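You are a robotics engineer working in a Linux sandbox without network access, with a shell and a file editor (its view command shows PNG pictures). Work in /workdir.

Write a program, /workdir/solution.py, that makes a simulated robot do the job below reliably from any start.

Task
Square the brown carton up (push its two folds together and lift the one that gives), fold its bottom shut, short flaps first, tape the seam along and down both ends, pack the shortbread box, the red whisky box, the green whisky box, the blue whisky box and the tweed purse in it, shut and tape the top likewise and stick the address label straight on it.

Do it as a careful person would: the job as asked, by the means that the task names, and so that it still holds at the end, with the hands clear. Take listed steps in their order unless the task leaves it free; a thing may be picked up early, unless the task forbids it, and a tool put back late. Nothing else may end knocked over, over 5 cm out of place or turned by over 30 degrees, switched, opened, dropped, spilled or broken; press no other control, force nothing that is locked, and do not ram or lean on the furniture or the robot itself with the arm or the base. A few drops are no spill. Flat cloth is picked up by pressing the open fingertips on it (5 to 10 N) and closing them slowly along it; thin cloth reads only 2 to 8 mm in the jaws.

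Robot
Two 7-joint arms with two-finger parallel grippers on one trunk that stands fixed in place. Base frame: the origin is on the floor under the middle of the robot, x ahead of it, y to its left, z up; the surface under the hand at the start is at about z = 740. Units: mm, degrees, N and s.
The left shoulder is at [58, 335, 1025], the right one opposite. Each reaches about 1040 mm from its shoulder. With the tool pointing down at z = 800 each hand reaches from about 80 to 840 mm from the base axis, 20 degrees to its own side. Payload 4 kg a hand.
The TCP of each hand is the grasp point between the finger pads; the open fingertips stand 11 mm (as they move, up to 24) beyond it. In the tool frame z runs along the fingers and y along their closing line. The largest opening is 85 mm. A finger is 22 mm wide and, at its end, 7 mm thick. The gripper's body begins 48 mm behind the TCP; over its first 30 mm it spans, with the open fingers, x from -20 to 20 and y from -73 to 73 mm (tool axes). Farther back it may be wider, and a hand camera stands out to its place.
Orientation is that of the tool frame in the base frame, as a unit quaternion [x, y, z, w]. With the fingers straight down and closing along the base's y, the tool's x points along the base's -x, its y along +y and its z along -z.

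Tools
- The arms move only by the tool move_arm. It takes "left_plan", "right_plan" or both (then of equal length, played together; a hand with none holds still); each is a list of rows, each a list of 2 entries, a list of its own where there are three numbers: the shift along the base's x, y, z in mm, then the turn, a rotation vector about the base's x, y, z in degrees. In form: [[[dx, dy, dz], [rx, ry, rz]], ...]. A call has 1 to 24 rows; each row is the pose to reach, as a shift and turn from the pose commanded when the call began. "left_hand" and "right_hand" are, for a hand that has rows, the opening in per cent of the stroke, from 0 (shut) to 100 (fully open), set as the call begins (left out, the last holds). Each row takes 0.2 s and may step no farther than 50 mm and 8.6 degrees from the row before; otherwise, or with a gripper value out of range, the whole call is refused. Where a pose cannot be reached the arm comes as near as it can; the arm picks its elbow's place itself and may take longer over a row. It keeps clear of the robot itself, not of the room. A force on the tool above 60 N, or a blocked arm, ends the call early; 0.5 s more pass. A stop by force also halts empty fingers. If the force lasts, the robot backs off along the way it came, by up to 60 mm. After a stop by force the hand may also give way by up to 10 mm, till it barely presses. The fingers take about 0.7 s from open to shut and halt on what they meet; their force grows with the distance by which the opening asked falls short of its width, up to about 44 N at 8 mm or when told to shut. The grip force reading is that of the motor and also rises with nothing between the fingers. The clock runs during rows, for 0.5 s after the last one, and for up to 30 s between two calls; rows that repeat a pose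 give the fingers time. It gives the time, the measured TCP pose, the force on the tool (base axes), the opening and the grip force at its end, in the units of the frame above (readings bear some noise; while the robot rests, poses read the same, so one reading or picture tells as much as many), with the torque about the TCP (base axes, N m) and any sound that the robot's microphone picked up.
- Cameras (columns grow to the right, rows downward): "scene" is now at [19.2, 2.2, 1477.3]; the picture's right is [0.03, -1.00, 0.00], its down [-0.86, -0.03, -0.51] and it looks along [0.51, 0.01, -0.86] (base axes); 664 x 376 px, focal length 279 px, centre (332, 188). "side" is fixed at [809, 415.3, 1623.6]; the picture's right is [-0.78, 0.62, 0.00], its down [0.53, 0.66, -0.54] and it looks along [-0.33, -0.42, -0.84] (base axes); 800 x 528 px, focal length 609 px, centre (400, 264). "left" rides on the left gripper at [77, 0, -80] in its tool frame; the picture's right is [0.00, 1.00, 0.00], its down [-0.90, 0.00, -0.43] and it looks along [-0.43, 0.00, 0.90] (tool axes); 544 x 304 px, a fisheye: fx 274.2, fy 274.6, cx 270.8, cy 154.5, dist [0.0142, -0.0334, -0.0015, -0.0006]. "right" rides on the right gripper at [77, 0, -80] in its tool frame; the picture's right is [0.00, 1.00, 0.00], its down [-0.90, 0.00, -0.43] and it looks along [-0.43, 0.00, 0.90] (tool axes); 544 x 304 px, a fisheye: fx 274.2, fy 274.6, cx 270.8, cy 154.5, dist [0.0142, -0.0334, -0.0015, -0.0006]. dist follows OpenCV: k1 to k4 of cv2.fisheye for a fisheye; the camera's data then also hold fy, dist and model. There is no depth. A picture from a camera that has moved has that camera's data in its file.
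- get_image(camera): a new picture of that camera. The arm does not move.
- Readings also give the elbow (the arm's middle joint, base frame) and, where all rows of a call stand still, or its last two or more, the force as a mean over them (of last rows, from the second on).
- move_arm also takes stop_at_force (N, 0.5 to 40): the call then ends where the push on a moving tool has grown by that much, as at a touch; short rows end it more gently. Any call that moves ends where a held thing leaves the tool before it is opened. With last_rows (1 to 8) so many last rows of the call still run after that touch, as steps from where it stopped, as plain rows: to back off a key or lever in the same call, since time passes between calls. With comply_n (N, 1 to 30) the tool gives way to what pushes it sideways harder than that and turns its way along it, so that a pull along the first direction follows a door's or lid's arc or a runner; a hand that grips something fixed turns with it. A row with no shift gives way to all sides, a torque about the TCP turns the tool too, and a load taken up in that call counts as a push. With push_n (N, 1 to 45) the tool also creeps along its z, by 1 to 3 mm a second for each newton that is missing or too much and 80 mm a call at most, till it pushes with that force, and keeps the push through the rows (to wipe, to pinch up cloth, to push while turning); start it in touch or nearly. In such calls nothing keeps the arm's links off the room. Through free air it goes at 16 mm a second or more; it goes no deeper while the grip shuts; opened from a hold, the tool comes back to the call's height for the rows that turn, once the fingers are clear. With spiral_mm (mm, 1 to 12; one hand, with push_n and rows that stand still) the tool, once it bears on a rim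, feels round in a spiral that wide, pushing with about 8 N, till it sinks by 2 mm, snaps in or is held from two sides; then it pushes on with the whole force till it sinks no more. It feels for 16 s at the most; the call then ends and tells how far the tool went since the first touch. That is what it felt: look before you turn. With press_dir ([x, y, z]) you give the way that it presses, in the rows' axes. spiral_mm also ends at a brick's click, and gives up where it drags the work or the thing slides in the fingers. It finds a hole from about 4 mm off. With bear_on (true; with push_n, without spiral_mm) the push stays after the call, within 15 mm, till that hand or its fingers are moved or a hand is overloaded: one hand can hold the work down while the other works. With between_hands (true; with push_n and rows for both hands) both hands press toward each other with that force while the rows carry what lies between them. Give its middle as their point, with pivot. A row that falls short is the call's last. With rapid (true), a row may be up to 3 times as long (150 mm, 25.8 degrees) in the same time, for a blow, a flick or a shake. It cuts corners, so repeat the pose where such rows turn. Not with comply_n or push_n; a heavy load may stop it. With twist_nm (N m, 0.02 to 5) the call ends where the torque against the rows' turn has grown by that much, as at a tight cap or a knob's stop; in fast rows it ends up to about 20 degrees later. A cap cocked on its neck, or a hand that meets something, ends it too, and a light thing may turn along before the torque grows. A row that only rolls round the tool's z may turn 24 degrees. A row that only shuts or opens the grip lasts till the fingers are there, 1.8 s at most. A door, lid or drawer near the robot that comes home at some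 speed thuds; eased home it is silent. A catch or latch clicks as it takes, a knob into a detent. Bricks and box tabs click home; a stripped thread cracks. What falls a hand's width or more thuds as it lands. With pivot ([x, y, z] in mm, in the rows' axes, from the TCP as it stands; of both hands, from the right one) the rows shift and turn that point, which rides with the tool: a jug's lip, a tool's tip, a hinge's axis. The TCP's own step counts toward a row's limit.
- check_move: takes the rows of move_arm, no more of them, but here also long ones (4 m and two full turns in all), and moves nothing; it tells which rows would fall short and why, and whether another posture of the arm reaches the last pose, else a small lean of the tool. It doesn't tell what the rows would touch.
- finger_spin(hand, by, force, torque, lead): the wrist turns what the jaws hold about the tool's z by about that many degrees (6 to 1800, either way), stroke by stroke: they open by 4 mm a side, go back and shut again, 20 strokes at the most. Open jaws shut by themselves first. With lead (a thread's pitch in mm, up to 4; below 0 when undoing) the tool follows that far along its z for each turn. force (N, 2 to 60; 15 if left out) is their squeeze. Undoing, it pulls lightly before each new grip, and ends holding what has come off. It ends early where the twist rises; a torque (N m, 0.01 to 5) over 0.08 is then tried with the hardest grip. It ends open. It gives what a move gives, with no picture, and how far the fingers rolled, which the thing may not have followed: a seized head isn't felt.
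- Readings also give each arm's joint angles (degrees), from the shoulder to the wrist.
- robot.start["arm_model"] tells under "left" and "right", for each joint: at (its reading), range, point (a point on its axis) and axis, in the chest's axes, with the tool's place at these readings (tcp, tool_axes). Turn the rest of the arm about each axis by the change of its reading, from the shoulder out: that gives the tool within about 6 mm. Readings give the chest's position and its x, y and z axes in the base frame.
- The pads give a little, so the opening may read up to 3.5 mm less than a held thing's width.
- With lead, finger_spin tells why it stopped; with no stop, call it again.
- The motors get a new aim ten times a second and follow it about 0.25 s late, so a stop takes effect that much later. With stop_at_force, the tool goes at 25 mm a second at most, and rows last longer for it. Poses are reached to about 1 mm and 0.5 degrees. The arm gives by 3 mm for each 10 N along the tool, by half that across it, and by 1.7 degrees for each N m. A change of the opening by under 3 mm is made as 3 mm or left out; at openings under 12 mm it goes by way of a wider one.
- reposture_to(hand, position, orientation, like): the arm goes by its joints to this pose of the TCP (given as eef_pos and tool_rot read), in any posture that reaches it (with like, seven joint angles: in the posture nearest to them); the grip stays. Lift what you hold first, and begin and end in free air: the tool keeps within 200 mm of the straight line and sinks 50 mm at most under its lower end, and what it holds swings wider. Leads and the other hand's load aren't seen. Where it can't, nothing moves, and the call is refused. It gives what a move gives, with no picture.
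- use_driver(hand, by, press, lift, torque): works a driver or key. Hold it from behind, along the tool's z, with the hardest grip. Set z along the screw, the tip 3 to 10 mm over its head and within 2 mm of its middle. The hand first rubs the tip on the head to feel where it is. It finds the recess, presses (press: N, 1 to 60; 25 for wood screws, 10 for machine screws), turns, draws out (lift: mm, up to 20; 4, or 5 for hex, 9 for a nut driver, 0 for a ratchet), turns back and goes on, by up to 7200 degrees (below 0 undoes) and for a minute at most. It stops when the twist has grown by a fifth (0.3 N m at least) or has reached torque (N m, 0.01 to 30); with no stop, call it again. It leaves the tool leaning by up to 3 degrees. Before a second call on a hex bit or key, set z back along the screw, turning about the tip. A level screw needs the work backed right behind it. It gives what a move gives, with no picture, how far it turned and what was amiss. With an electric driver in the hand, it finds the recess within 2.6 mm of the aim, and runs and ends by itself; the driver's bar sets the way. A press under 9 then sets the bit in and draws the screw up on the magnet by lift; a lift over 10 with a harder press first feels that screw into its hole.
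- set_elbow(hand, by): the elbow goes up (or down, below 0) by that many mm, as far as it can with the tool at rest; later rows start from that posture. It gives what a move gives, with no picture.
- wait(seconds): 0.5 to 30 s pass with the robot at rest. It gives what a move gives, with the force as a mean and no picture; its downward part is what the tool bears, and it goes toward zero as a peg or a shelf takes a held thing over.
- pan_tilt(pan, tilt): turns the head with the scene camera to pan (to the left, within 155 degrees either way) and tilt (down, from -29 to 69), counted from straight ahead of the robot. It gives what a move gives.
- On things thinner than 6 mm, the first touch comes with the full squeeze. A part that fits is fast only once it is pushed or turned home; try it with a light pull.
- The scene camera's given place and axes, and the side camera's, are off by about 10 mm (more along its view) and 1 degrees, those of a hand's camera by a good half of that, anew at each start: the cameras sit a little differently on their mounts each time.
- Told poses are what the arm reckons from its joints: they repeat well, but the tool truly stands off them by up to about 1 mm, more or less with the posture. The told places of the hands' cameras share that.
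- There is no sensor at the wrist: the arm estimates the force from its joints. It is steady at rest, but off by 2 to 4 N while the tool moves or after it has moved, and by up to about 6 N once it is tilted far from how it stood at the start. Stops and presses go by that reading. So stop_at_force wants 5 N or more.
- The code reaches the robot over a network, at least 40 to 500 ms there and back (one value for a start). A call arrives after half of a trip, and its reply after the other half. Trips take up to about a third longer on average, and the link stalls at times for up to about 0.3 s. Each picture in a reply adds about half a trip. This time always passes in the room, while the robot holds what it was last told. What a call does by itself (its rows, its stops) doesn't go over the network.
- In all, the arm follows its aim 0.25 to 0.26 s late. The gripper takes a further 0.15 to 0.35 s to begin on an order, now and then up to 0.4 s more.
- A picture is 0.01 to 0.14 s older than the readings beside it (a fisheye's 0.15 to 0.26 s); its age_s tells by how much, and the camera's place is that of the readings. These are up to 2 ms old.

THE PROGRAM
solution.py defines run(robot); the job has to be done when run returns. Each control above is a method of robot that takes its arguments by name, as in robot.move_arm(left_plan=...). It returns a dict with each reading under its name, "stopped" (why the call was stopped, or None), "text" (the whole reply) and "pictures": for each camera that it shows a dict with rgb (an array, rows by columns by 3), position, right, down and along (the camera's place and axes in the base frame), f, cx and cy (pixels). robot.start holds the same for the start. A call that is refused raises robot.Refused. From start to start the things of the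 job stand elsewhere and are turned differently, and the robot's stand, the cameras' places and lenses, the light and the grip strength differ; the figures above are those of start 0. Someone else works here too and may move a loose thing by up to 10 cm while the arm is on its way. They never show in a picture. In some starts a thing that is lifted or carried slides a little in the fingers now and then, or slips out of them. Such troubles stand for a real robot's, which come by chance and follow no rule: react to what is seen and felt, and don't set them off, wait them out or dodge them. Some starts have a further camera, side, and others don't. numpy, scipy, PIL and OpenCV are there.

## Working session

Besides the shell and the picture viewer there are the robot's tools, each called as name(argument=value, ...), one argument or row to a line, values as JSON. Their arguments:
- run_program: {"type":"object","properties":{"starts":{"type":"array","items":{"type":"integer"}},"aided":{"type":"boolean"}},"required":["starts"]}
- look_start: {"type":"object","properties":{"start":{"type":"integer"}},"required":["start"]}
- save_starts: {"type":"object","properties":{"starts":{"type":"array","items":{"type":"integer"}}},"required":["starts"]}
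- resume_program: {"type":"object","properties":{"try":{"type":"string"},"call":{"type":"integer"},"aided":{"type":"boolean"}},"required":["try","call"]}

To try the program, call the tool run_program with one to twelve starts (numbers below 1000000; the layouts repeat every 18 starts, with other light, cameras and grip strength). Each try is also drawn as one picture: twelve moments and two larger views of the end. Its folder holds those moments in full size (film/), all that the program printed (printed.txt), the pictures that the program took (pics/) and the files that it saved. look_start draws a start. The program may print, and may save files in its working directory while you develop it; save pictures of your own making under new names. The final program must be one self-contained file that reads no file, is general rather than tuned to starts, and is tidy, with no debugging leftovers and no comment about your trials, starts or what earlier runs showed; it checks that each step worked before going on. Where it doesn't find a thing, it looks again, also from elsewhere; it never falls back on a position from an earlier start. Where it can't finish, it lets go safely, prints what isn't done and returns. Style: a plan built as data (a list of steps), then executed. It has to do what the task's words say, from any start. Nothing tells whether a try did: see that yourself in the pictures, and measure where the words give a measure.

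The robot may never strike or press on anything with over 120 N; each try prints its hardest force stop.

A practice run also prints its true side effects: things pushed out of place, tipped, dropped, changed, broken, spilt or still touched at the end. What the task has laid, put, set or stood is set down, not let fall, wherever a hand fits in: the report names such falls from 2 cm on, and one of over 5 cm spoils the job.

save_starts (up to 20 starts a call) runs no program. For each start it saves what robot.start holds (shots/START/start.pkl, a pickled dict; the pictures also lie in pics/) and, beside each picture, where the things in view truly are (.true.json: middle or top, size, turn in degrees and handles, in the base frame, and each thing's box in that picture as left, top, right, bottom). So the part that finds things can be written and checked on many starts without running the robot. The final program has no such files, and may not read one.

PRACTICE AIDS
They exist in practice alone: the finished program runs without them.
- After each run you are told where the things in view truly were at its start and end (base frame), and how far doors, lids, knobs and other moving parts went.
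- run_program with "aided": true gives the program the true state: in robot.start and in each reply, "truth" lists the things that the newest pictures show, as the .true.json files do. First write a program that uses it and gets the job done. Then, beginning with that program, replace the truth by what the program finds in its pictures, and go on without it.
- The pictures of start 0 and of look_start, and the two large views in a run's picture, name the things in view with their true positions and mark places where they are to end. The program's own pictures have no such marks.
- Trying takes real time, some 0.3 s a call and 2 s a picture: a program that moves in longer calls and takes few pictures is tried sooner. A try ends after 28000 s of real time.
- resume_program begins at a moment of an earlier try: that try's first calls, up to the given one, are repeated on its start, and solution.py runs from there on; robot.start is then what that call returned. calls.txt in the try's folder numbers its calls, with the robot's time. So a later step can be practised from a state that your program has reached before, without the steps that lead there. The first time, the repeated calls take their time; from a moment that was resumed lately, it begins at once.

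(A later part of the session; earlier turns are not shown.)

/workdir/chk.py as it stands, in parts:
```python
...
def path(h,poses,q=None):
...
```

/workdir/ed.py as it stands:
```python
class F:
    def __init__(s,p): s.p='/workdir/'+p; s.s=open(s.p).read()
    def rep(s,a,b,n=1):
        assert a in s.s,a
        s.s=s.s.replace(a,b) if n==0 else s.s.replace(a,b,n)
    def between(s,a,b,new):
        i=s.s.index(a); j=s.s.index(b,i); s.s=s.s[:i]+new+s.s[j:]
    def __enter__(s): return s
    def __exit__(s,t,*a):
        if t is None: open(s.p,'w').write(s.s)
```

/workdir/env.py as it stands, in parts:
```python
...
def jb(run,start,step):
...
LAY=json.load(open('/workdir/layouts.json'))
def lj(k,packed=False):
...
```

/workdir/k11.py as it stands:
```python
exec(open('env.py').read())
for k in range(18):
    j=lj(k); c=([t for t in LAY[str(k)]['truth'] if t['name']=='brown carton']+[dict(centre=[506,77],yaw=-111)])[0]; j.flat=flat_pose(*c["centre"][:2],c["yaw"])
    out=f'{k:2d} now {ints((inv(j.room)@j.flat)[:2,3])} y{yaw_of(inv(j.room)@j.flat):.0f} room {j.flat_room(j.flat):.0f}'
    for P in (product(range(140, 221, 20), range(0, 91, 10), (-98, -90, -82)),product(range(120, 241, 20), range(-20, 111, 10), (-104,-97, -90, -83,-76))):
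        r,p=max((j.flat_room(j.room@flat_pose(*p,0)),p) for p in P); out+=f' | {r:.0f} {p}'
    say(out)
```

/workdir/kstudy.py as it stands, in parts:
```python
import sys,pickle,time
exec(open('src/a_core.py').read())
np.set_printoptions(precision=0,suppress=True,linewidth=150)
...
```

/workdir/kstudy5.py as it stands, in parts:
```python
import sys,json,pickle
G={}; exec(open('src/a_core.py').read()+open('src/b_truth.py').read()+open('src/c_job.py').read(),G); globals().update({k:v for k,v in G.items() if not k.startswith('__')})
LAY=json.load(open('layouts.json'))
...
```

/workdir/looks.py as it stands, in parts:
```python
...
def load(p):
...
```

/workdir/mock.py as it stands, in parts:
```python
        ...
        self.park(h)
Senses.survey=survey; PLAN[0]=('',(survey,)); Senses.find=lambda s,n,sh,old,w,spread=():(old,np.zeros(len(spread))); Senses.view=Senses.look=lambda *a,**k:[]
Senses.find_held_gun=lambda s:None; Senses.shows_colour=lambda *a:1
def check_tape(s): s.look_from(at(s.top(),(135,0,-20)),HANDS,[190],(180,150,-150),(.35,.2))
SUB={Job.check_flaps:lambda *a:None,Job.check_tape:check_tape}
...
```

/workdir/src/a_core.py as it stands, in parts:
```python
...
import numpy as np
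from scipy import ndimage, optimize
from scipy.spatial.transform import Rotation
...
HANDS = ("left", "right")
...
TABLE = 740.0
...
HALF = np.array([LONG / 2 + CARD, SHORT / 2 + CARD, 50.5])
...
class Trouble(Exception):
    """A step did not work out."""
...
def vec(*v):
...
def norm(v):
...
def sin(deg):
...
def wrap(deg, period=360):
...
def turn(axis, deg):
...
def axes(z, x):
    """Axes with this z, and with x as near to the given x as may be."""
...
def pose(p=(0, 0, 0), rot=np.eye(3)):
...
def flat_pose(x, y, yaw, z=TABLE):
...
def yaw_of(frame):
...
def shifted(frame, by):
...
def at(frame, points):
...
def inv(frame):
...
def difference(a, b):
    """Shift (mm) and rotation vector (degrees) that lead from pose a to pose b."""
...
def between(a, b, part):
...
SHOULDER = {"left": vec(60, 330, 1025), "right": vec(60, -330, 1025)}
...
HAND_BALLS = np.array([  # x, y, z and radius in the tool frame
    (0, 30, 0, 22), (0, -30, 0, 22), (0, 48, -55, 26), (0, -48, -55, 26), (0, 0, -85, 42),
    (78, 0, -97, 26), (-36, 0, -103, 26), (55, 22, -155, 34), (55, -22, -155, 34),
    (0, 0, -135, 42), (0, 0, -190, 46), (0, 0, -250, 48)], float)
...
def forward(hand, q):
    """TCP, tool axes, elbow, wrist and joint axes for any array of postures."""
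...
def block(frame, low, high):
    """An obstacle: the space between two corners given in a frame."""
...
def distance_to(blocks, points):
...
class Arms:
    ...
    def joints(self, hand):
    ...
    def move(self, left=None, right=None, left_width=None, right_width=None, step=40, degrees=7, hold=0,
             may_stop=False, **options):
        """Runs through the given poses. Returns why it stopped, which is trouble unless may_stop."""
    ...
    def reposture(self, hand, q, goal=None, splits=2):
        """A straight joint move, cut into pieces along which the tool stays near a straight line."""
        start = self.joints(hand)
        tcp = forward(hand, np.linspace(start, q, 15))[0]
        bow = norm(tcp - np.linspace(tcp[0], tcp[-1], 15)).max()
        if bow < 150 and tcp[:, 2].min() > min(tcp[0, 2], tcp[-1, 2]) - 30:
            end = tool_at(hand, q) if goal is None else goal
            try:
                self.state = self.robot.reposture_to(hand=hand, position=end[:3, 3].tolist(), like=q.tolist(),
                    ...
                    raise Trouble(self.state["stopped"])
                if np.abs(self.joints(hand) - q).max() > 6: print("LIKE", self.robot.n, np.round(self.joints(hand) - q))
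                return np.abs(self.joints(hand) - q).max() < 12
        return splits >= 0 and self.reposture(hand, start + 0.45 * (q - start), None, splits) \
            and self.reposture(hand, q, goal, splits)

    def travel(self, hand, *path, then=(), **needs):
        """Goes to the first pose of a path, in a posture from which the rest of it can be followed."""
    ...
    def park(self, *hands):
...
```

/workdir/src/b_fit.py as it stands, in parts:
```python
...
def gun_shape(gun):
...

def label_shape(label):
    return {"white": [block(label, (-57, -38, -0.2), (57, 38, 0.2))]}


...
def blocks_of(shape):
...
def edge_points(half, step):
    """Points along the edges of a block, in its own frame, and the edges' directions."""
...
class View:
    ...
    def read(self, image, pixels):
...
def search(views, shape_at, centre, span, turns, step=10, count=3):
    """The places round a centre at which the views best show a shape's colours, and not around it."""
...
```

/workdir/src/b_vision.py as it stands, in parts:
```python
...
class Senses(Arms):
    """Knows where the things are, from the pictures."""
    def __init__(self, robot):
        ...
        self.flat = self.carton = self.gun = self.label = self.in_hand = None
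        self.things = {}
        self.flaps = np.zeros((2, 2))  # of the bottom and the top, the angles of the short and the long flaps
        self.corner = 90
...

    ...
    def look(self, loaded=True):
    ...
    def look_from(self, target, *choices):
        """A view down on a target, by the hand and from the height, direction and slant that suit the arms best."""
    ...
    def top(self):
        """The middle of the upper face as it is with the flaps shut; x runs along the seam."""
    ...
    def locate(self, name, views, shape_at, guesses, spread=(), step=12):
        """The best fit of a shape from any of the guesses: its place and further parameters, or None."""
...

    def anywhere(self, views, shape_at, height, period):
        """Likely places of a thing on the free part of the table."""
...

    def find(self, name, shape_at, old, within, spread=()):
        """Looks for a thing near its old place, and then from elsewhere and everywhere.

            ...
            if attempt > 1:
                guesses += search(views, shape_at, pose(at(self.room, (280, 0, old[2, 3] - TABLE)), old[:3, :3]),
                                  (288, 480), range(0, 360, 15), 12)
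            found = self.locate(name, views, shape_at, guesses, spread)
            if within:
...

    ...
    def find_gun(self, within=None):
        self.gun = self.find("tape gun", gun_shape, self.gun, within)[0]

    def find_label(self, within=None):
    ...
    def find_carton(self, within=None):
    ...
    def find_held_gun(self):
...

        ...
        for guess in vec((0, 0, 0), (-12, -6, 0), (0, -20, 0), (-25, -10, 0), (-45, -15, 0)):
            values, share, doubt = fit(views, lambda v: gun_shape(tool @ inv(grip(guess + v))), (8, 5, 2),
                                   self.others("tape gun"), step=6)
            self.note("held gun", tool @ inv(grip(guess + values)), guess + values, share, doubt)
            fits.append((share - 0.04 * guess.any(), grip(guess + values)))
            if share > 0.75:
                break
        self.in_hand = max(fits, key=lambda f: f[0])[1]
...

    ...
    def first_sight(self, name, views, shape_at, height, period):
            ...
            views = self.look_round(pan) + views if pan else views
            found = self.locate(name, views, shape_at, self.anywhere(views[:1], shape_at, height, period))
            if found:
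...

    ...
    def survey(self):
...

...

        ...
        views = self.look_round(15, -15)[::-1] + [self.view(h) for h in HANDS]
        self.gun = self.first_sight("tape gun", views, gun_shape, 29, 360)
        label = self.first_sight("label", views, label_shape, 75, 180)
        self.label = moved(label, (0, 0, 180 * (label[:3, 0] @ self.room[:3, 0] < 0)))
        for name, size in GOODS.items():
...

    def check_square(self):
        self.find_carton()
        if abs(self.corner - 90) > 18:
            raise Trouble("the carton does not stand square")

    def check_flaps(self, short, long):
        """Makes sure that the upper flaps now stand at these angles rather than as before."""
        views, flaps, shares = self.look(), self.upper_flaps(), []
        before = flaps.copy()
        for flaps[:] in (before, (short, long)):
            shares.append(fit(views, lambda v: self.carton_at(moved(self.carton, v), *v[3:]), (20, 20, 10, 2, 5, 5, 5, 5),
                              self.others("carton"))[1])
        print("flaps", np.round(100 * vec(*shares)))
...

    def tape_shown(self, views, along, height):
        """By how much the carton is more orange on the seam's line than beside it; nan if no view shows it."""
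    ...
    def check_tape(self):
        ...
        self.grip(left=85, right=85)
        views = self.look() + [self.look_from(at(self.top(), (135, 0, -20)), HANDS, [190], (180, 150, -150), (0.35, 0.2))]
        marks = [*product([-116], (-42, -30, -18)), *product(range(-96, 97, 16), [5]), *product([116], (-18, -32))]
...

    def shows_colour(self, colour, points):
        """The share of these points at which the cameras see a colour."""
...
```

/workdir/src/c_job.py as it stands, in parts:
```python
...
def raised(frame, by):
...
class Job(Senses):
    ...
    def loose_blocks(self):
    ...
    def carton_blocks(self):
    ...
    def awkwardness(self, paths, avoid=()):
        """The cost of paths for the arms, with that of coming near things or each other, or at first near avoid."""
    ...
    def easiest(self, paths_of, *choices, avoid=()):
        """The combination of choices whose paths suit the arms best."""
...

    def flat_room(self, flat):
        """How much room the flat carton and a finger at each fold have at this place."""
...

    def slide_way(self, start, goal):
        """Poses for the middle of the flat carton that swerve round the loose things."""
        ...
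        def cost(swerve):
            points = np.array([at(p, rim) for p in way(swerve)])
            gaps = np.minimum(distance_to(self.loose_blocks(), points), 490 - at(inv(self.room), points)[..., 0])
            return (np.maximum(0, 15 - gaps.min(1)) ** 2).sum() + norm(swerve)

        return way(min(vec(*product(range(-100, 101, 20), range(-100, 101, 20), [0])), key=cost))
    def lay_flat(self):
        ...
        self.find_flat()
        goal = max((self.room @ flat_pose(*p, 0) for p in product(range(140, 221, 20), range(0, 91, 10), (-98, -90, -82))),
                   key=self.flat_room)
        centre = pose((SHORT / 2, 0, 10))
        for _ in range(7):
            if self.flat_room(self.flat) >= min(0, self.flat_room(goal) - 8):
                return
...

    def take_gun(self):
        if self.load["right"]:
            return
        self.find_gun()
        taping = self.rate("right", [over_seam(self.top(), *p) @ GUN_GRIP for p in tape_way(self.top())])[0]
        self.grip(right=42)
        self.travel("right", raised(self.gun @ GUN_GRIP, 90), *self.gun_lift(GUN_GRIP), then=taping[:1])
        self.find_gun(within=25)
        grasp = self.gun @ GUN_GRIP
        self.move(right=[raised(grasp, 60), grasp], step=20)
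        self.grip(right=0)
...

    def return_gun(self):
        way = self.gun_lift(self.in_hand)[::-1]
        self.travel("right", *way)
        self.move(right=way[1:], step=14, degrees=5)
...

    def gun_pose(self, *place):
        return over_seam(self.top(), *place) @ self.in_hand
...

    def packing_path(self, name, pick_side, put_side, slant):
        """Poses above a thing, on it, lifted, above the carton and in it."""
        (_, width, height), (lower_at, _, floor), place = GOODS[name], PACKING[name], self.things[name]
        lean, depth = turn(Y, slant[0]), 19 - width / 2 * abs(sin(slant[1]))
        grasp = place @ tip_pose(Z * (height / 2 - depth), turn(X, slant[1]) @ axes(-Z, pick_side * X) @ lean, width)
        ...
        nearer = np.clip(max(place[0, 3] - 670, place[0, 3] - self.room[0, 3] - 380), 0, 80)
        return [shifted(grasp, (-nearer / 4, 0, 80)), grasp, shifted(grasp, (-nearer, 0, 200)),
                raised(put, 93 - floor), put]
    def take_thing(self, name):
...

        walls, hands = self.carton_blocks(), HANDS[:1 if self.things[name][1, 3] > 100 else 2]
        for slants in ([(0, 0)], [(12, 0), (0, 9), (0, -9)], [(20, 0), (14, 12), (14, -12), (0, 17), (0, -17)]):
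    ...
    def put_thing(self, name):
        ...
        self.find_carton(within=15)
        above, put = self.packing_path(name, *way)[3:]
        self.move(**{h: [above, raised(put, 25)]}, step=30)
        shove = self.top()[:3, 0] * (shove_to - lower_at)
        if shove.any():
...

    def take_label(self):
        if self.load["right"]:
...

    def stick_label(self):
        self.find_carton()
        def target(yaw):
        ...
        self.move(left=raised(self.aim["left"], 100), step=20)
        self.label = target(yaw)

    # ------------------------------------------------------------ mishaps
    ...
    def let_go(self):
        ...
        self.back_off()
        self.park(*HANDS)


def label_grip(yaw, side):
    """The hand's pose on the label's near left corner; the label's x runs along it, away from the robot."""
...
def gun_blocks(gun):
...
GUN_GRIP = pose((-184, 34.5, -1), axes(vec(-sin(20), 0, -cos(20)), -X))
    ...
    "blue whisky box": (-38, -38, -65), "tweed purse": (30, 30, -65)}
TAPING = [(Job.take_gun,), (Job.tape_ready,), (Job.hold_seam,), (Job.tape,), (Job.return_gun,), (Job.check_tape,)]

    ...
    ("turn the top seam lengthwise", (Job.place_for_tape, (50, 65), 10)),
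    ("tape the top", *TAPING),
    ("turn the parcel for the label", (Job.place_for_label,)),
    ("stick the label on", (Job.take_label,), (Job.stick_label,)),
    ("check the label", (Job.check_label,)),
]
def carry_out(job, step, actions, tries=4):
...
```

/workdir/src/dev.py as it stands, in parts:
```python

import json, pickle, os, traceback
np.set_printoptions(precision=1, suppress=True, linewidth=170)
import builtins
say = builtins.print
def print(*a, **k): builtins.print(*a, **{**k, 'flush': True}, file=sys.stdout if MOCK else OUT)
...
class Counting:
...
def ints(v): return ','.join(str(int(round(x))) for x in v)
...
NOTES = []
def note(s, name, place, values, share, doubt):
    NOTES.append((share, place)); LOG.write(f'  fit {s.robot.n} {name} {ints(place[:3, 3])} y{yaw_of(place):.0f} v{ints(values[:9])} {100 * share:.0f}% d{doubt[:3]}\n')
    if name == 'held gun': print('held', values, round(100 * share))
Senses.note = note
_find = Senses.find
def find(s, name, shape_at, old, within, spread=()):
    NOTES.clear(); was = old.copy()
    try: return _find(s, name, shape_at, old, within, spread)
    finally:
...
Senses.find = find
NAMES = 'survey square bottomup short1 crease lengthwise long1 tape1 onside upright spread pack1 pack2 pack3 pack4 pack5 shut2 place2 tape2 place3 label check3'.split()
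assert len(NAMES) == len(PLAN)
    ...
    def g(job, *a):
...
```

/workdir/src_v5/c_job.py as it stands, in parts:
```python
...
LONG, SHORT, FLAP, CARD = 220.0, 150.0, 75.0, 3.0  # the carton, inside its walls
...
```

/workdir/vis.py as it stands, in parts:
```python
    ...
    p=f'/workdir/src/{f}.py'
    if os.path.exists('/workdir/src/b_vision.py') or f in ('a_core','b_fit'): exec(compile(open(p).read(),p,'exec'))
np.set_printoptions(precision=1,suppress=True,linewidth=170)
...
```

```bash
cd /workdir && python - <<'E'
from ed import F
with F('src/a_core.py') as f:
    f.rep('''                if np.abs(self.joints(hand) - q).max() > 6: print("LIKE", self.robot.n, np.round(self.joints(hand) - q))
                return np.abs(self.joints(hand) - q).max() < 12
''','''                return goal is not None or norm(forward(hand, self.joints(hand))[2] - forward(hand, q)[2]) < 50
''')
    f.rep("from scipy import ndimage, optimize","from scipy import ndimage")
with F('src/b_fit.py') as f:
    f.rep('''def label_shape(label):''','''GUN_RESTS = [pose(29 * Z), pose(146 * Z, turn(Y, -21) @ turn(X, -90)),  # on its back, on either edge, on its face
             pose(12 * Z, turn(Y, -7) @ turn(X, 90)), pose(29 * Z, turn(X, 180))]


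def label_shape(label):''')
with F('src/b_vision.py') as f:
    f.between('''    def anywhere(''','''    def find(self''','''    def anywhere(self, views, shape_at, rest, period=360):
        """Likely places of a thing that rests like this on the free part of the table."""
        return search(views, shape_at, self.room @ pose(280 * X) @ rest, (288, 480), range(0, period, 12), 12, 4)

''')
    f.rep("def find(self, name, shape_at, old, within, spread=()):","def find(self, name, shape_at, old, within, spread=(), rests=()):")
    f.rep('''                guesses += search(views, shape_at, pose(at(self.room, (280, 0, old[2, 3] - TABLE)), old[:3, :3]),
                                  (288, 480), range(0, 360, 15), 12)
''','''                for rest in rests or [pose(Z * (old[2, 3] - TABLE), old[:3, :3])]:
                    guesses += self.anywhere([views[1], views[-1]], shape_at, rest)
''')
    f.rep('''self.find("tape gun", gun_shape, self.gun, within)[0]''','''self.find("tape gun", gun_shape, self.gun, within, rests=GUN_RESTS)[0]''')
    f.rep("self.anywhere(views[:1], shape_at, height, period))","self.anywhere(views[:1], shape_at, pose(Z * height), period))")
    f.rep('''gun_shape, 29, 360)
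''','''gun_shape, 29, 360)
        self.gun_home = self.gun_spot = self.gun.copy()
''')
    f.rep('''        self.things = {}
''','''        self.gun_home = self.gun_spot = None  # where the gun lay at first, and where it is to be put down
        self.things = {}
''')
    f.rep('''(8, 5, 2),
                                   self.others''','''(8, 5, 2),
                                       self.others''')
    f.rep("if share > 0.75:\n                break","if share > 0.7:\n                break")
    f.between('''    def check_square(''','''    def check_flaps''','''    def check_square(self):
        standing, self.carton = self.carton, None
        if not self.locate("carton", self.look(), self.carton_at, [standing, standing @ pose(25 * X)], (5,)):
            self.park(*HANDS)
            if self.locate("flat carton", self.look(), flat_shape, [self.flat]):
                raise Trouble("the carton has not opened")
        self.carton = standing
        self.find_carton()
        if abs(self.corner - 90) > 18:
            raise Trouble("the carton does not stand square")

''')
    f.between('''        views = self.look() + [self.look_from(at(self.top(), (135''','''    def shows_colour''','''        far_end = at(self.top(), (135, 0, -20))
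        views = self.look() + [self.look_from(far_end, HANDS, [165], (180, 150, -150), (0.45, 0.3))]
        marks = [*product([-116], (-42, -30, -18)), *product(range(-96, 97, 16), [5])]
        in_light = vec(*[self.tape_shown(views, *mark) for mark in marks])
        in_shade = vec(*[self.tape_shown(views, 116, height) for height in (-16, -24, -32)])
        print("tape", np.round(in_light), in_shade)
        if (in_light < 5).any() or in_shade.mean() < 1.6:
            raise Trouble("the tape does not cover the seam and both ends")

''')
    f.rep('''        self.park(*HANDS)
        self.find_carton()
        self.find_label()''','''        self.label = self.label_spot
        self.park(*HANDS)
        self.find_carton()
        self.find_label()''')
    f.rep('''        self.things = {}
''','''        self.label_spot = None  # where the label has been stuck on
        self.things = {}
''')
with F('src/c_job.py') as f:
    f.rep('''product(range(140, 221, 20), range(0, 91, 10), (-98, -90, -82))),
                   key''','''product(range(130, 221, 15), range(0, 101, 10), range(-102, -77, 6))),
                   key''')
    f.rep('''        self.find_gun()
        taping =''','''        self.find_gun()
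        for _ in range(3):
            if self.gun[2, 2] < 0.9:
                self.turn_gun()
        if self.gun[2, 2] < 0.9:
            raise Trouble("the gun does not lie on its back")
        taping =''')
    f.rep('''    def take_gun(self):''','''    def turn_gun(self):
        """Tips a gun that has fallen on its face on to an edge, or from an edge on to its back."""
        on_face, handle = self.gun[2, 2] < -0.5, pose((-195, 34.5, 0))
        down = Z if on_face else -Y * np.sign(self.gun[2, 1])
        rolls = np.linspace(180, 265, 6) if on_face else np.linspace(-90, -35, 6) * down[1]
        rim = np.concatenate([at(inv(into), edge_points(half, 15)[0]) for into, half in blocks_of(gun_shape(inv(handle)))])

        def rolled(roll):
            rot = turn(Z, yaw_of(self.gun)) @ turn(X, roll)
            return pose((*(self.gun @ handle)[:2, 3], TABLE - (rim @ rot[2]).min()), rot)

        def paths(hand, side):
            grip = pose(-8 * down, axes(down, side * X))
            way = [self.gun @ handle @ grip, *[raised(rolled(roll), 4) @ grip for roll in rolls]]
            return {hand: [raised(way[0], 110), *way, raised(way[-1] @ pose(-70 * Z), 10)]}

        choice = h, _ = self.easiest(paths, HANDS, (1, -1))
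        self.grip(**{h: 60})
        self.travel(h, *paths(*choice)[h])
        self.find_gun(within=25)
        _, grasp, *turning, away = paths(*choice)[h]
        self.move(**{h: [raised(grasp, 60), grasp]}, step=20)
        self.grip(**{h: 0})
        self.move(**{h: turning}, step=14, degrees=5)
        self.grip(**{h: 50})
        self.move(**{h: [away, raised(away, 150)]}, step=15)
        self.gun = flat_pose(*(rolled(rolls[-1]) @ inv(handle))[:2, 3], yaw_of(self.gun)) @ GUN_RESTS[int(on_face)]
        self.park(h)
        self.find_gun()

    def take_gun(self):''')
    f.rep('''    def return_gun(self):
        way =''','''    def return_gun(self):
        self.gun = self.gun_spot.copy()
        way =''')
    f.rep('''    def gun_pose(self, *place):''','''    def put_gun_away(self):
        if not carry_out(self, "put the gun away", [(Job.take_gun,), (Job.return_gun,)], 3):
            raise Trouble("the gun is not in its place")

    def leave_label_free(self):
        """Chooses a spot for the gun, nearer than its own if need be, that lets a hand get at the label."""
        centres = np.array([[at(p, HAND_BALLS[:, :3]) for p in self.label_path(yaw, 1)] for yaw in LABEL_YAWS])

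        def room(gun):
            return min(10, (distance_to(gun_blocks(gun), centres) - HAND_BALLS[:, 3]).min((1, 2)).max())

        self.gun_spot = max((shifted(self.gun_home, -by * self.room[:3, 0]) for by in (0, 30, 70, 100, 130)), key=room)

    def put_gun_back(self):
        self.gun_spot = self.gun_home
        if self.in_hand is None:
            self.find_gun()
        if self.in_hand is not None or sum(norm(d) for d in difference(self.gun, self.gun_home)) > 42:
            self.put_gun_away()

    def gun_pose(self, *place):''')
    # packing
    f.rep("lean, depth = turn(Y, slant[0]), 19 - width / 2 * abs(sin(slant[1]))","lean, depth = turn(Y, slant[0]), min(19, height - 3 - (width / 2 + 5) * abs(sin(slant[1])))")
    f.rep('''        return [shifted(grasp, (-nearer / 4, 0, 80)), grasp,''','''        return [shifted(grasp, (-nearer / 4, 0, 180 if self.in_carton(name) else 80)), grasp,''')
    f.rep('''    def packing_path(''','''    def in_carton(self, name):
        return distance_to([block(self.carton, -HALF, HALF)], self.things[name][:3, 3]) < 0

    def packing_path(''')
    f.rep("walls, hands = self.carton_blocks(), HANDS[:1 if self.things[name][1, 3] > 100 else 2]",
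          "walls = [] if self.in_carton(name) else self.carton_blocks()\n        hands = HANDS[:1 if self.things[name][1, 3] > 100 else 2]")
    f.rep('''        above, put = self.packing_path(name, *way)[3:]
''','''        above, put = self.packing_path(name, *way)[3:]
        self.things[name] = self.top() @ pose((lower_at, 0, floor + height / 2), turn(Z, 90))
''')
    # label
    f.between('''    def take_label(self):''','''    def stick_label''','''    def label_path(self, yaw, side):
        grasp = self.label @ label_grip(yaw, side)
        return [raised(grasp @ pose(-50 * Z), 70), grasp @ pose(-45 * Z), grasp @ pose(-22 * Z), grasp]

    def take_label(self):
        if self.load["right"]:
            return
        self.find_label()
        for yaws in (LABEL_YAWS[:-1], LABEL_YAWS):
            choice = self.easiest(lambda *way: {"right": self.label_path(*way)}, yaws, (1, -1))
            if self.awkwardness({"right": self.label_path(*choice)}) < 120:
                break
        self.grip(right=24)
        self.travel("right", *self.label_path(*choice))
        self.find_label(within=20)
        _, ready, _, grasp = self.label_path(*choice)
        self.move(right=ready, step=15)
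        self.move(right=grasp, step=8)
        self.grip(right=0)
        self.label_grip = label_grip(*choice)
        self.move(right=[raised(grasp, 20), raised(grasp, 80)], step=6)
        self.load["right"] = [vec((0, 0, 60, 60))]

''')
    f.rep("        self.label = target(yaw)\n","        self.label_spot = target(yaw)\n")
    f.rep('''TAPING = [(Job.take_gun,), (Job.tape_ready,), (Job.hold_seam,), (Job.tape,), (Job.return_gun,), (Job.check_tape,)]''',
          '''LABEL_YAWS = (-20, -30, -45, -60, -75)  # the directions in which a hand may come to the label
TAPING = [(Job.take_gun,), (Job.tape_ready,), (Job.hold_seam,), (Job.tape,), (Job.put_gun_away,), (Job.check_tape,)]''')
    f.rep('''("tape the top", *TAPING)''','''("tape the top", (Job.leave_label_free,), *TAPING)''')
    f.rep('''    ("check the label",''','''    ("put the gun back", (Job.put_gun_back,)),
    ("check the label",''')
with F('src/dev.py') as f:
    f.rep("place3 label check3","place3 label gunback check3")
    f.rep("def find(s, name, shape_at, old, within, spread=()):","def find(s, name, shape_at, old, within, spread=(), rests=()):")
    f.rep("_find(s, name, shape_at, old, within, spread)","_find(s, name, shape_at, old, within, spread, rests)")
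    f.rep("import json, pickle, os, traceback","import json, pickle, os, traceback\nfrom scipy import optimize")
    f.rep("    if name == 'held gun': print('held', values, round(100 * share))\n","")
    f.rep("_find = Senses.find\n","""_fhg = Senses.find_held_gun
def fhg(s):
    NOTES.clear(); _fhg(s); a, b = difference(GUN_GRIP, s.in_hand); print(f'held {a[0]:.0f},{a[2]:.0f},{b[1]:.0f}d {100 * max(n[0] for n in NOTES):.0f}%')
Senses.find_held_gun = fhg
_find = Senses.find
""")
with F('mock.py') as f:
    f.rep("    self.park(*HANDS)\n    for h","    self.gun_home=self.gun_spot=self.gun.copy(); self.park(*HANDS)\n    for h")
    f.rep("w,spread=():(old","w,spread=(),rests=():(old")
    f.rep("HANDS,[190],(180,150,-150),(.35,.2))","HANDS,[165],(180,150,-150),(.45,.3))")
    f.rep("SUB={","Senses.locate=lambda s,n,*a,**k:n=='carton'\nSUB={")
E
python mk.py; python undef.py | grep -v LOG; cat mock2.sh; python mock.py 4 11
```

```text
undefined self top
unused __getattr__
unused _easiest
unused optimize
unused os
#!/bin/bash
export OMP_NUM_THREADS=1 OPENBLAS_NUM_THREADS=1
(D=/tmp/mockA python mock.py 0 1 2 3 4 5 6 7 8 > /tmp/mA.txt 2>&1 &  D=/tmp/mockB python mock.py 9 10 11 12 13 14 15 16 17 > /tmp/mB.txt 2>&1; wait)
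cat /tmp/mA.txt /tmp/mB.txt | cut -c1-${1:-420}; cat /tmp/mockA/log.txt /tmp/mockB/log.txt > /tmp/mlog.txt
4 t=1245 cpu=38  square{Jl=2@119j4 roomr=0@116b1/8} upright{roomr=12@229b7/8} pack1{rooml=-8@580b4/23}
11 t=1172 cpu=38  bottomup{Jr=0@229j4} upright{Jr=5@229j4 roomr=8@229b7/8} spread{Jr=5@297j4}
```

```bash
cd /workdir && ./mock2.sh 300; sed -i 's/for P in (product.*):$/for P in (product(range(140, 221, 20), range(0, 91, 10), (-98, -90, -82)),product(range(130, 221, 15), range(0, 101, 10), range(-102, -77, 6))):/; s/out+=f. | {r:.0f} {p}./out+=f" | {r:.0f} {p} {ints((j.room@flat_pose(*p,0))[:2,3])}"/' k11.py; python k11.py
```

```text
0 t=1213 cpu=37  pack5{rooml=-1@580b9/23}
1 t=207 cpu=3  bottomup: TROUBLE Trouble('the right arm finds no way') [1201, 1180, 436, 429] square{Jr=3@161j4}
2 t=1193 cpu=35  upright{roomr=8@229b7/8} pack5{rooml=-26@580b9/23}
3 t=1278 cpu=39  pack5{rooml=-5@580b4/23}
4 t=1245 cpu=39  square{Jl=2@119j4 roomr=0@116b1/8} upright{roomr=12@229b7/8} pack1{rooml=-8@580b4/23}
5 t=1215 cpu=37  bottomup{Jr=1@229j4 roomr=-9@229b7/8} tape1{Jr=5@523j4 roomr=5@513b9/8} upright{Jr=-1@229j4 roomr=11@229b7/8} spread{Jr=-1@297j4}
6 t=1163 cpu=36  bottomup{Jr=2@229j4} pack5{rooml=-41@580b9/23}
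7 t=1254 cpu=39  label{roomr=-4@650b9/22}
8 t=1220 cpu=39  tape1{roomr=6@434b1/8} upright{roomr=12@229b7/9} pack1{roomr=12@580b1/8} pack5{rooml=-6@575b4/13} tape2{roomr=6@434b1/8} label{roomr=-3@650b9/22}
9 t=1182 cpu=38  pack1{rooml=8@580b9/22}
10 t=1212 cpu=35  square{roomr=8@156b11/3} bottomup{Jr=5@229j4} tape1{roomr=5@513b2/26} pack5{rooml=-4@580b9/22} tape2{roomr=1@513b9/8}
11 t=1172 cpu=39  bottomup{Jr=0@229j4} upright{Jr=5@229j4 roomr=8@229b7/8} spread{Jr=5@297j4}
12 t=1203 cpu=38  bottomup{Jr=0@229j4 roomr=9@229b7/21} upright{roomr=11@229b7/8} pack5{rooml=-1@580b9/23} tape2{roomr=3@514b7/3}
13 t=1186 cpu=37  bottomup{Jr=2@229j4 roomr=-6@229b7/8} upright{roomr=12@229b7/8} pack1{rooml=-11@580b4/11} pack2{Jl=5@574j4} tape2{Jr=4@434j5}
14 t=1199 cpu=35  upright{roomr=8@229b7/8} pack1{rooml=-4@575b9/12} pack5{rooml=-4@580b9/23} label{roomr=0@650b9/22}
15 t=1211 cpu=37  pack1{rooml=-11@580b4/23} label{roomr=0@650b9/22}
16 t=1208 cpu=36  upright{roomr=8@229b7/8}
17 t=1235 cpu=36  bottomup{Jr=0@229j4 roomr=-23@229b7/8} upright{Jr=3@229j4 roomr=8@229b7/8} spread{Jr=3@297j4} pack5{rooml=-17@580b9/23}
 0 now 222,49 y-82 room -12 | 10 (220, 80, -82) 483,14 | 12 (220, 80, -84) 483,14
 1 now 186,57 y-90 room -17 | 6 (140, 50, -98) 396,47 | 9 (130, 50, -96) 386,48
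 2 now 187,57 y-90 room -17 | 7 (200, 90, -98) 514,233 | 11 (190, 70, -102) 505,213
 3 now 189,57 y-90 room -17 | 5 (160, 50, -98) 534,-63 | 11 (130, 40, -90) 503,-69
 4 now 206,-10 y-0 room -164 | 0 (140, 50, -90) 410,186 | 0 (175, 50, -96) 445,189
 5 now 187,57 y-90 room -17 | 6 (140, 50, -98) 403,72 | 11 (130, 50, -90) 393,73
 6 now 138,53 y-90 room -12 | 0 (180, 90, -98) 490,45 | 8 (190, 70, -102) 500,25
 7 now 195,23 y-117 room -25 | 7 (140, 50, -90) 454,-45 | 11 (130, 50, -90) 444,-44
 8 now 177,25 y-105 room -8 | 14 (180, 90, -90) 516,141 | 14 (190, 90, -90) 525,140
 9 now 190,56 y-90 room -17 | 8 (140, 50, -98) 509,112 | 13 (130, 50, -90) 499,113
10 now 187,57 y-90 room -17 | 19 (140, 90, -90) 342,181 | 19 (130, 90, -90) 332,181
11 now 189,72 y-92 room -11 | 8 (140, 50, -98) 430,117 | 8 (175, 50, -102) 465,118
12 now 209,50 y-88 room -17 | 10 (140, 30, -98) 385,-37 | 11 (160, 30, -102) 405,-35
13 now 185,57 y-90 room -17 | 7 (160, 50, -98) 417,76 | 11 (175, 60, -102) 431,87
14 now 164,45 y-57 room -61 | 17 (160, 60, -98) 476,176 | 20 (160, 60, -96) 476,176
15 now 113,69 y-87 room -10 | 11 (140, 50, -90) 444,22 | 14 (130, 40, -90) 433,13
16 now 190,57 y-90 room -16 | 13 (180, 50, -98) 460,160 | 16 (130, 40, -90) 411,147
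17 now 190,57 y-90 room -16 | 11 (180, 50, -98) 427,127 | 11 (160, 30, -102) 408,106
```

```bash
cd /workdir && python - <<'E'
from ed import F
with F('src/c_job.py') as f:
    f.between('''    def flat_room(self, flat):''','''    def slide_way''','''    def flat_merit(self, flat):
        """How well a place suits the flat carton: it and the fingers at its folds need room, the arms easy reach."""
        blocks = self.loose_blocks()
        rim = at(flat, list(product(np.linspace(-110, 260, 13), np.linspace(-125, 125, 9), [10])))
        fingers = at(flat, [(s, t * k, z) for s, t, z in ((-139, 26, 10), (288, 26, 10), (298, 49, 50)) for k in (-1, 0, 1)])
        room = min(12, distance_to(blocks, fingers).min(), distance_to(blocks, rim).min() + 15,
                   at(inv(self.room), fingers)[:, 0].min() - 40)
        return room - max(0, abs(flat[0, 3] - 485) - 35) / 12 - max(0, abs(wrap(yaw_of(flat) + 90)) - 8) / 2

''')
    f.between('''        goal = max((self.room @ flat_pose''','''        centre = pose((SHORT''','''        places = product(range(140, 261, 15), range(0, 101, 10), range(-102, -77, 6))
        goal = max((self.room @ flat_pose(*place, 0) for place in places), key=self.flat_merit)
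''')
    f.rep("if self.flat_room(self.flat) >= min(0, self.flat_room(goal) - 8):","if self.flat_merit(self.flat) > self.flat_merit(goal) - 4 - attempt / 2:")
    f.rep("        for _ in range(7):\n            if self.flat_m","        for attempt in range(7):\n            if self.flat_m")
E
python mk.py; cat > k11.py <<'E'
exec(open('env.py').read())
for k in range(18):
    j=lj(k); c=([t for t in LAY[str(k)]['truth'] if t['name']=='brown carton']+[dict(centre=[506,77],yaw=-111)])[0]; j.flat=flat_pose(*c["centre"][:2],c["yaw"])
    gap=lambda f:[round(distance_to(j.loose_blocks(),at(f,[(s,t*k,z) for k in (-1,0,1)])).min()) for s, t, z in ((-139, 26, 10), (288, 26, 10), (298, 49, 50))]
    out=f'{k:2d} now {ints((inv(j.room)@j.flat)[:2,3])} y{yaw_of(inv(j.room)@j.flat):.0f} merit {j.flat_merit(j.flat):.0f} {gap(j.flat)}'
    r,p=max((j.flat_merit(j.room@flat_pose(*p,0)),p) for p in product(range(140, 261, 15), range(0, 101, 10), range(-102, -77, 6))); g=j.room@flat_pose(*p,0); out+=f" | {r:.0f} {p} {ints(g[:2,3])} {gap(g)}"
    say(out)
E
python k11.py; python - <<'E'
exec(open('/workdir/env.py').read())
for d in sorted(glob.glob('/workdir/runs/06[123]_*/st_bottomup.pkl')):
    d=d[9:]; r,s=int(d[5:8]),int(d.split('/')[1][9:]); j=jb(r,s,'bottomup'); f=j.flat
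    say(r,s,ints(f[:2,3]),[round(distance_to(j.loose_blocks(),at(f,[(s,t*k,z) for k in (-1,0,1)])).min()) for s, t, z in ((-139, 26, 10), (288, 26, 10), (298, 49, 50))],end='; ')
E
```

```text
 0 now 222,49 y-82 merit -3 [24, 0, -3] | 12 (245, 80, -78) 508,13 [19, 29, 13]
 1 now 186,57 y-90 merit -9 [16, 6, -8] | 7 (155, 50, -96) 411,45 [21, 45, 22]
 2 now 187,57 y-90 merit -8 [17, 7, -8] | 12 (200, 100, -90) 514,243 [13, 33, 23]
 3 now 189,57 y-90 merit -12 [11, 8, -8] | 12 (140, 40, -90) 513,-71 [22, 34, 12]
 4 now 206,-10 y-0 merit -31 [202, 204, 184] | 7 (170, 60, -102) 439,199 [8, 33, 19]
 5 now 187,57 y-90 merit -8 [17, 9, -8] | 10 (170, 60, -96) 434,80 [12, 39, 13]
 6 now 138,53 y-90 merit -3 [-3, 22, 4] | 10 (185, 70, -102) 495,25 [21, 42, 21]
 7 now 195,23 y-117 merit -36 [51, 62, 43] | 12 (140, 70, -78) 456,-25 [13, 29, 19]
 8 now 177,25 y-105 merit -5 [68, 15, 1] | 12 (185, 80, -90) 519,131 [35, 45, 23]
 9 now 190,56 y-90 merit -11 [17, 10, -8] | 12 (140, 60, -90) 510,122 [13, 42, 18]
10 now 187,57 y-90 merit -13 [15, 7, -8] | 9 (260, 90, -96) 462,179 [9, 22, 10]
11 now 189,72 y-92 merit -2 [-2, 10, -2] | 12 (155, 60, -96) 445,128 [13, 38, 14]
12 now 209,50 y-88 merit -8 [7, -8, -8] | 12 (230, 60, -102) 472,1 [59, 32, 14]
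13 now 185,57 y-90 merit -9 [17, 8, -8] | 11 (200, 60, -102) 456,88 [17, 37, 12]
14 now 164,45 y-57 merit -18 [23, 20, -2] | 12 (200, 50, -102) 517,170 [18, 47, 23]
15 now 113,69 y-87 merit -4 [-1, 67, 43] | 11 (140, 50, -84) 444,22 [19, 26, 12]
16 now 190,57 y-90 merit -7 [16, 16, -7] | 12 (200, 60, -96) 479,172 [13, 30, 14]
17 now 190,57 y-90 merit -8 [10, 16, -7] | 12 (200, 60, -96) 446,139 [14, 30, 14]
61 0 446,-29 [18, 17, -3]; 62 1 440,51 [15, 7, -8]; 62 2 501,200 [17, 9, -8]; 62 3 562,-59 [12, 7, -8]; 62 4 411,183 [15, 1, -8]; 62 5 450,77 [17, 7, -8]; 62 6 509,21 [22, 4, -8]; 62 7 454,-45 [25, 9, 0]; 62 8 509,103 [45, 40, 30]; 63 10 387,148 [16, 8, -8]; 63 11 429,111 [34, 20, -4]; 63 2 501,201 [16, 9, -8]; 63 5 450,77 [17, 8, -8]; 63 7 453,-44 [24, 11, 1]; 63 8 511,103 [47, 40, 29]; 63 9 558,115 [17, 8, -8]; 
```

```bash
cd /workdir && python - <<'E'
exec(open('/workdir/env.py').read())
import re
for d in sorted(glob.glob('/workdir/runs/06[123]_*/st_bottomup.pkl')):
    d=d[9:]; r,s=int(d[5:8]),int(d.split('/')[1][9:]); j=jb(r,s,'bottomup'); f=j.flat
    T=open(os.path.dirname(d)+'/log.txt').read().split('-- square_up')[-1].split('-- check')[0]
    G=re.findall(r'G\[([^\]]*)\]y(-?\d+)t(\d+)',T)
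    say(r,s,ints(at(inv(f)@j.gun,(-104.2,60,0))[:2]),G[:1],G[-1:], re.findall(r' r\S+ (F\S+ w\d+)',[l for l in T.split('\n') if re.search(r' r\d+,-?\d+,7[5-8]\d ',l)][0]))
j=jb(63,4,'square'); say(ints(at(inv(flat_pose(413,183,-76))@j.gun,(-104.2,60,0))[:2]))
E
```

```text
61 0 326,92 [('486,-361,769', '-9', '0')] [('486,-361,769', '-9', '0')] ['F1,0,1 w34']
62 1 331,64 [('438,-291,769', '-5', '0')] [('438,-297,769', '-6', '0')] ['F-1,0,0 w34']
62 2 330,66 [('548,-138,769', '3', '0')] [('549,-139,769', '2', '0')] ['F0,0,1 w35']
62 3 331,64 [('552,-400,769', '-7', '0')] [('552,-402,769', '-7', '0')] ['F-1,0,1 w33']
62 4 312,77 [('525,-112,769', '3', '0')] [('527,-115,769', '2', '0')] ['F-2,2,10 w34']
62 5 331,64 [('456,-265,769', '-4', '0')] [('455,-272,769', '-5', '0')] ['F-1,0,2 w34']
62 6 319,78 [('514,-325,769', '17', '0')] [('516,-336,769', '14', '0')] ['F-1,0,3 w34']
62 7 351,56 [('488,-399,769', '-5', '0')] [('488,-399,769', '-5', '0')] ['F0,-1,-1 w34']
62 8 312,134 [('557,-229,769', '-8', '0')] [('557,-229,769', '-8', '0')] ['F0,0,0 w34']
63 10 331,64 [('410,-193,769', '-1', '0')] [('410,-201,769', '-2', '0')] ['F-2,-2,0 w34']
63 11 323,94 [('497,-211,769', '-10', '0')] [('497,-211,769', '-10', '0')] ['F1,1,0 w34']
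63 2 330,65 [('548,-138,769', '3', '0')] [('549,-138,769', '2', '0')] ['F0,-1,0 w35']
63 5 331,64 [('456,-265,769', '-4', '0')] [('455,-269,769', '-5', '0')] ['F-1,-2,0 w34']
63 7 353,56 [('488,-399,769', '-5', '0')] [('488,-399,769', '-5', '0')] ['F-1,0,0 w34']
63 8 311,135 [('557,-229,769', '-8', '0')] [('557,-229,769', '-8', '0')] ['F-1,0,1 w34']
63 9 331,64 [('566,-226,769', '-4', '0')] [('566,-227,769', '-4', '0')] ['F0,-1,1 w35']
311,76
```

```bash
cd /workdir && ./mock2.sh 300 | sed -E 's/ (pack[0-9]|label)\{room.=-?[0-9]+@[0-9]+b[49]\/2[23]\}//g'
```

```text
0 t=1211 cpu=38 
1 t=1234 cpu=36  bottomup{Jr=3@228j4 roomr=12@228b7/8} tape1{Jr=3@522j4 roomr=5@512b9/8}
2 t=1191 cpu=35  upright{roomr=8@228b7/8}
3 t=1282 cpu=39 
4 t=1257 cpu=40  square{Jl=-6@118j4 roomr=10@115b1/8} bottomup{Jr=4@228j4} upright{roomr=12@228b7/8}
5 t=1216 cpu=38  bottomup{Jr=2@228j4 roomr=-9@228b7/8} tape1{Jr=5@522j4 roomr=5@512b9/8} upright{Jr=-1@228j4 roomr=11@228b7/8} spread{Jr=-1@296j4}
6 t=1163 cpu=38  bottomup{Jr=1@228j4}
7 t=1254 cpu=39 
8 t=1220 cpu=39  tape1{roomr=6@433b1/8} upright{roomr=12@228b7/9} pack1{roomr=12@579b1/8} pack5{rooml=-6@574b4/13} tape2{roomr=6@433b1/8}
9 t=1182 cpu=40 
10 t=1218 cpu=34  tape1{roomr=5@512b2/26} tape2{roomr=1@512b9/8}
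11 t=1174 cpu=38  bottomup{Jr=3@228j4} upright{Jr=5@228j4 roomr=8@228b7/8} spread{Jr=5@296j4}
12 t=1205 cpu=38  bottomup{rooml=11@228b4/20 roomr=9@228b7/21} upright{roomr=11@228b7/8} tape2{roomr=3@513b7/3}
13 t=1175 cpu=39  bottomup{Jr=0@228j4 roomr=4@228b7/8} upright{roomr=12@228b7/8} pack1{rooml=-11@579b4/11} pack2{Jl=5@573j4} tape2{Jr=4@433j5}
14 t=1199 cpu=37  upright{roomr=8@228b7/8} pack1{rooml=-4@574b9/12}
15 t=1213 cpu=39 
16 t=1210 cpu=37  upright{roomr=8@228b7/8}
17 t=1236 cpu=38  upright{Jr=3@228j4 roomr=8@228b7/8} spread{Jr=3@296j4}
```

```bash
cd /workdir && python - <<'E'
from ed import F
with F('src/c_job.py') as f:
    f.rep('''            gaps = np.minimum(distance_to(self.loose_blocks(), points), 490 - at(inv(self.room), points)[..., 0])
            return (np.maximum(0, 15 - gaps.min(1)) ** 2).sum() + norm(swerve)
''','''            gaps = np.minimum(distance_to(self.loose_blocks(), points), 490 - at(inv(self.room), points)[..., 0]).min(1)
            elbow_room = norm(points.mean(1)[:, :2] - SHOULDER["left"][:2]) - 305
            return (np.maximum(0, 15 - np.r_[gaps, elbow_room]) ** 2).sum() + norm(swerve)
''')
E
cat > pre1.py <<'E'
job.gun_home = job.gun_spot = job.gun.copy()
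job.find_carton()
job.find_gun(); say('gun', job.robot.n, job.gun[:3, 3], job.gun[2, :3], yaw_of(job.gun))
job.turn_gun(); say('gun', job.robot.n, job.gun[:3, 3], job.gun[2, :3], yaw_of(job.gun))
E
python mk.py; python mock.py 4; python mk.py 62.7:tape2 call=617 stop=tape2 pre=/workdir/pre1.py; sed -n 614,618p runs/062_start7/calls.txt; cat dev.json
```

```text
4 t=1254 cpu=39  square{Jl=3@119j4 roomr=10@116b1/8} bottomup{Jr=4@229j4} upright{roomr=12@229b7/8} pack1{rooml=-8@580b4/23}
resume 062_start7 517
614 1174.7 s reposture_to
615 1178.3 s reposture_to
616 1179.2 s move_arm
617 1180.0 s move_arm
618 1180.2 s get_image
{"gun": 1, "goods": 1, "loud": 0, "flaps": "bt", "state": "/workdir/runs/062_start7/st_tape2.pkl", "from": "tape2", "call": 617, "stop": "tape2", "pre": "/workdir/pre1.py"}
```

resume_program(
  try="062_start7",
  call=617,
  aided=true,
)

```text
start 7: the program crashed; ended at 1197 s after 8 calls; force stops 0; side effects: none; picture: runs/065_start7/film.png
truly, at the start (base frame, mm): brown carton middle [506.0, -77.0, 742.0], turned -122.0 degrees; shortbread box middle [630.0, 142.0, 758.0], turned -91.0 degrees; brown carton inside top [468.0, -54.0, 818.0], turned -122.0 degrees; whisky box middle [406.0, 213.0, 758.0], turned -94.0 degrees; whisky box middle [519.0, 160.0, 758.0], turned -128.0 degrees; whisky box middle [711.0, 135.0, 758.0], turned 67.0 degrees; tweed purse middle [738.0, -56.0, 752.0], turned -144.0 degrees; address label middle [778.0, -406.0, 815.0], turned -106.0 degrees; brown carton back top flap middle [503.0, -252.0, 751.0], turned to 0.0 degrees (shut 90.0, open 0.0); brown carton right top flap middle [481.0, -279.0, 744.0], turned to -0.0 degrees (shut 90.0, open 0.0); brown carton back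 wall middle [427.0, -205.0, 751.0], turned to 178.0 degrees (shut 90.0, open 0.0); brown carton right wall middle [409.0, -235.0, 744.0], turned to 2.0 degrees (shut 90.0, open 0.0); red tape gun middle [488.0, -399.0, 769.0], turned -5.0 degrees; brown carton back bottom flap middle [352.0, -158.0, 751.0], turned to 0.0 degrees (shut 90.0, open 0.0); red connector middle [504.0, 308.0, 748.0], turned 175.0 degrees; blue connector middle [554.0, 303.0, 748.0], turned 175.0 degrees
truly, at the end (base frame, mm): brown carton middle [635.0, -67.0, 792.0], turned 67.0 degrees; shortbread box middle [689.0, -173.0, 765.0], turned 161.0 degrees; brown carton inside top [705.0, -97.0, 748.0], turned 67.0 degrees; whisky box middle [710.0, -113.0, 761.0], turned 159.0 degrees; whisky box middle [726.0, -64.0, 765.0], turned -23.0 degrees; whisky box middle [705.0, -131.0, 799.0], turned -20.0 degrees; tweed purse middle [724.0, -78.0, 794.0], turned -23.0 degrees; address label middle [778.0, -406.0, 815.0], turned -106.0 degrees; brown carton back top flap middle [750.0, -112.0, 866.0], turned to 52.4 degrees (shut 90.0, open 0.0); brown carton left top flap middle [676.0, -162.0, 841.0], turned to 87.8 degrees (shut 90.0, open 0.0); red tape gun middle [775.0, -268.0, 804.0], turned 72.0 degrees; brown carton left wall middle [662.0, -198.0, 792.0], turned to 88.4 degrees (shut 90.0, open 0.0); brown carton front top flap middle [659.0, -77.0, 871.0], turned to 42.8 degrees (shut 90.0, open 0.0); brown carton back wall middle [778.0, -124.0, 792.0], turned to 91.6 degrees (shut 90.0, open 0.0); brown carton right top flap middle [736.0, -28.0, 840.0], turned to 88.3 degrees (shut 90.0, open 0.0); leaflet middle [923.0, -129.0, 873.0], turned -95.0 degrees
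truly, parts that move: brown carton back top flap turns from 90 (shut) to 0 (open) degrees: 0 at the start, -57.1 to 90.3 on the way, 52.4 at the end; brown carton right top flap turns from 90 (shut) to 0 (open) degrees: -0 at the start, -0 to 91 on the way, 88.3 at the end; brown carton back wall turns from 90 (shut) to 0 (open) degrees: 178 at the start, 45 to 178 on the way, 91.6 at the end; brown carton right wall turns from 90 (shut) to 0 (open) degrees: 2 at the start, 2 to 135 on the way, 88.4 at the end; brown carton back bottom flap turns from 90 (shut) to 0 (open) degrees: 0 at the start, -0.2 to 90.3 on the way, 90 at the end; brown carton front top flap turns from 90 (shut) to 0 (open) degrees: 0 at the start, -58.7 to 90.3 on the way, 42.8 at the end; brown carton right bottom flap turns from 90 (shut) to 0 (open) degrees: -0 at the start, -0 to 143.2 on the way, 89.7 at the end; brown carton front bottom flap turns from 90 (shut) to 0 (open) degrees: 0 at the start, -0.8 to 90.3 on the way, 90 at the end
Traceback (most recent call last):
  File "solution.py", line 1901, in run
    if CFG.get('pre'): exec(open(CFG['pre']).read(), {**globals(), 'job': job})
                       ~~~~^^^^^^^^^^^^^^^^^^^^^^^^^^^^^^^^^^^^^^^^^^^^^^^^^^^^
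  File "<string>", line 3, in <module>
  File "solution.py", line 820, in find_gun
    self.gun = self.find("tape gun", gun_shape, self.gun, within, rests=GUN_RESTS)[0]
               ~~~~~~~~~^^^^^^^^^^^^^^^^^^^^^^^^^^^^^^^^^^^^^^^^^^^^^^^^^^^^^^^^^^
  File "solution.py", line 1873, in find
    try: return _find(s, name, shape_at, old, within, spread, rests)
                ~~~~~^^^^^^^^^^^^^^^^^^^^^^^^^^^^^^^^^^^^^^^^^^^^^^^
  File "solution.py", line 810, in find
    self.park(*free)
    ~~~~~~~~~^^^^^^^
  File "solution.py", line 442, in park
    self.travel(h, rest)
    ~~~~~~~~~~~^^^^^^^^^
  File "solution.py", line 427, in travel
    if legs and all(self.reposture(hand, via) for via in legs[:-1]) and self.reposture(hand, goal, path[0]):
                ~~~^^^^^^^^^^^^^^^^^^^^^^^^^^^^^^^^^^^^^^^^^^^^^^^^
  File "solution.py", line 427, in <genexpr>
    if legs and all(self.reposture(hand, via) for via in legs[:-1]) and self.reposture(hand, goal, path[0]):
                    ~~~~~~~~~~~~~~^^^^^^^^^^^
  File "solution.py", line 414, in reposture
    raise Trouble(self.state["stopped"])
<run_path>.Trouble: stopped (right hand): the held thing left the tool; the commanded pose is now the measured one
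```

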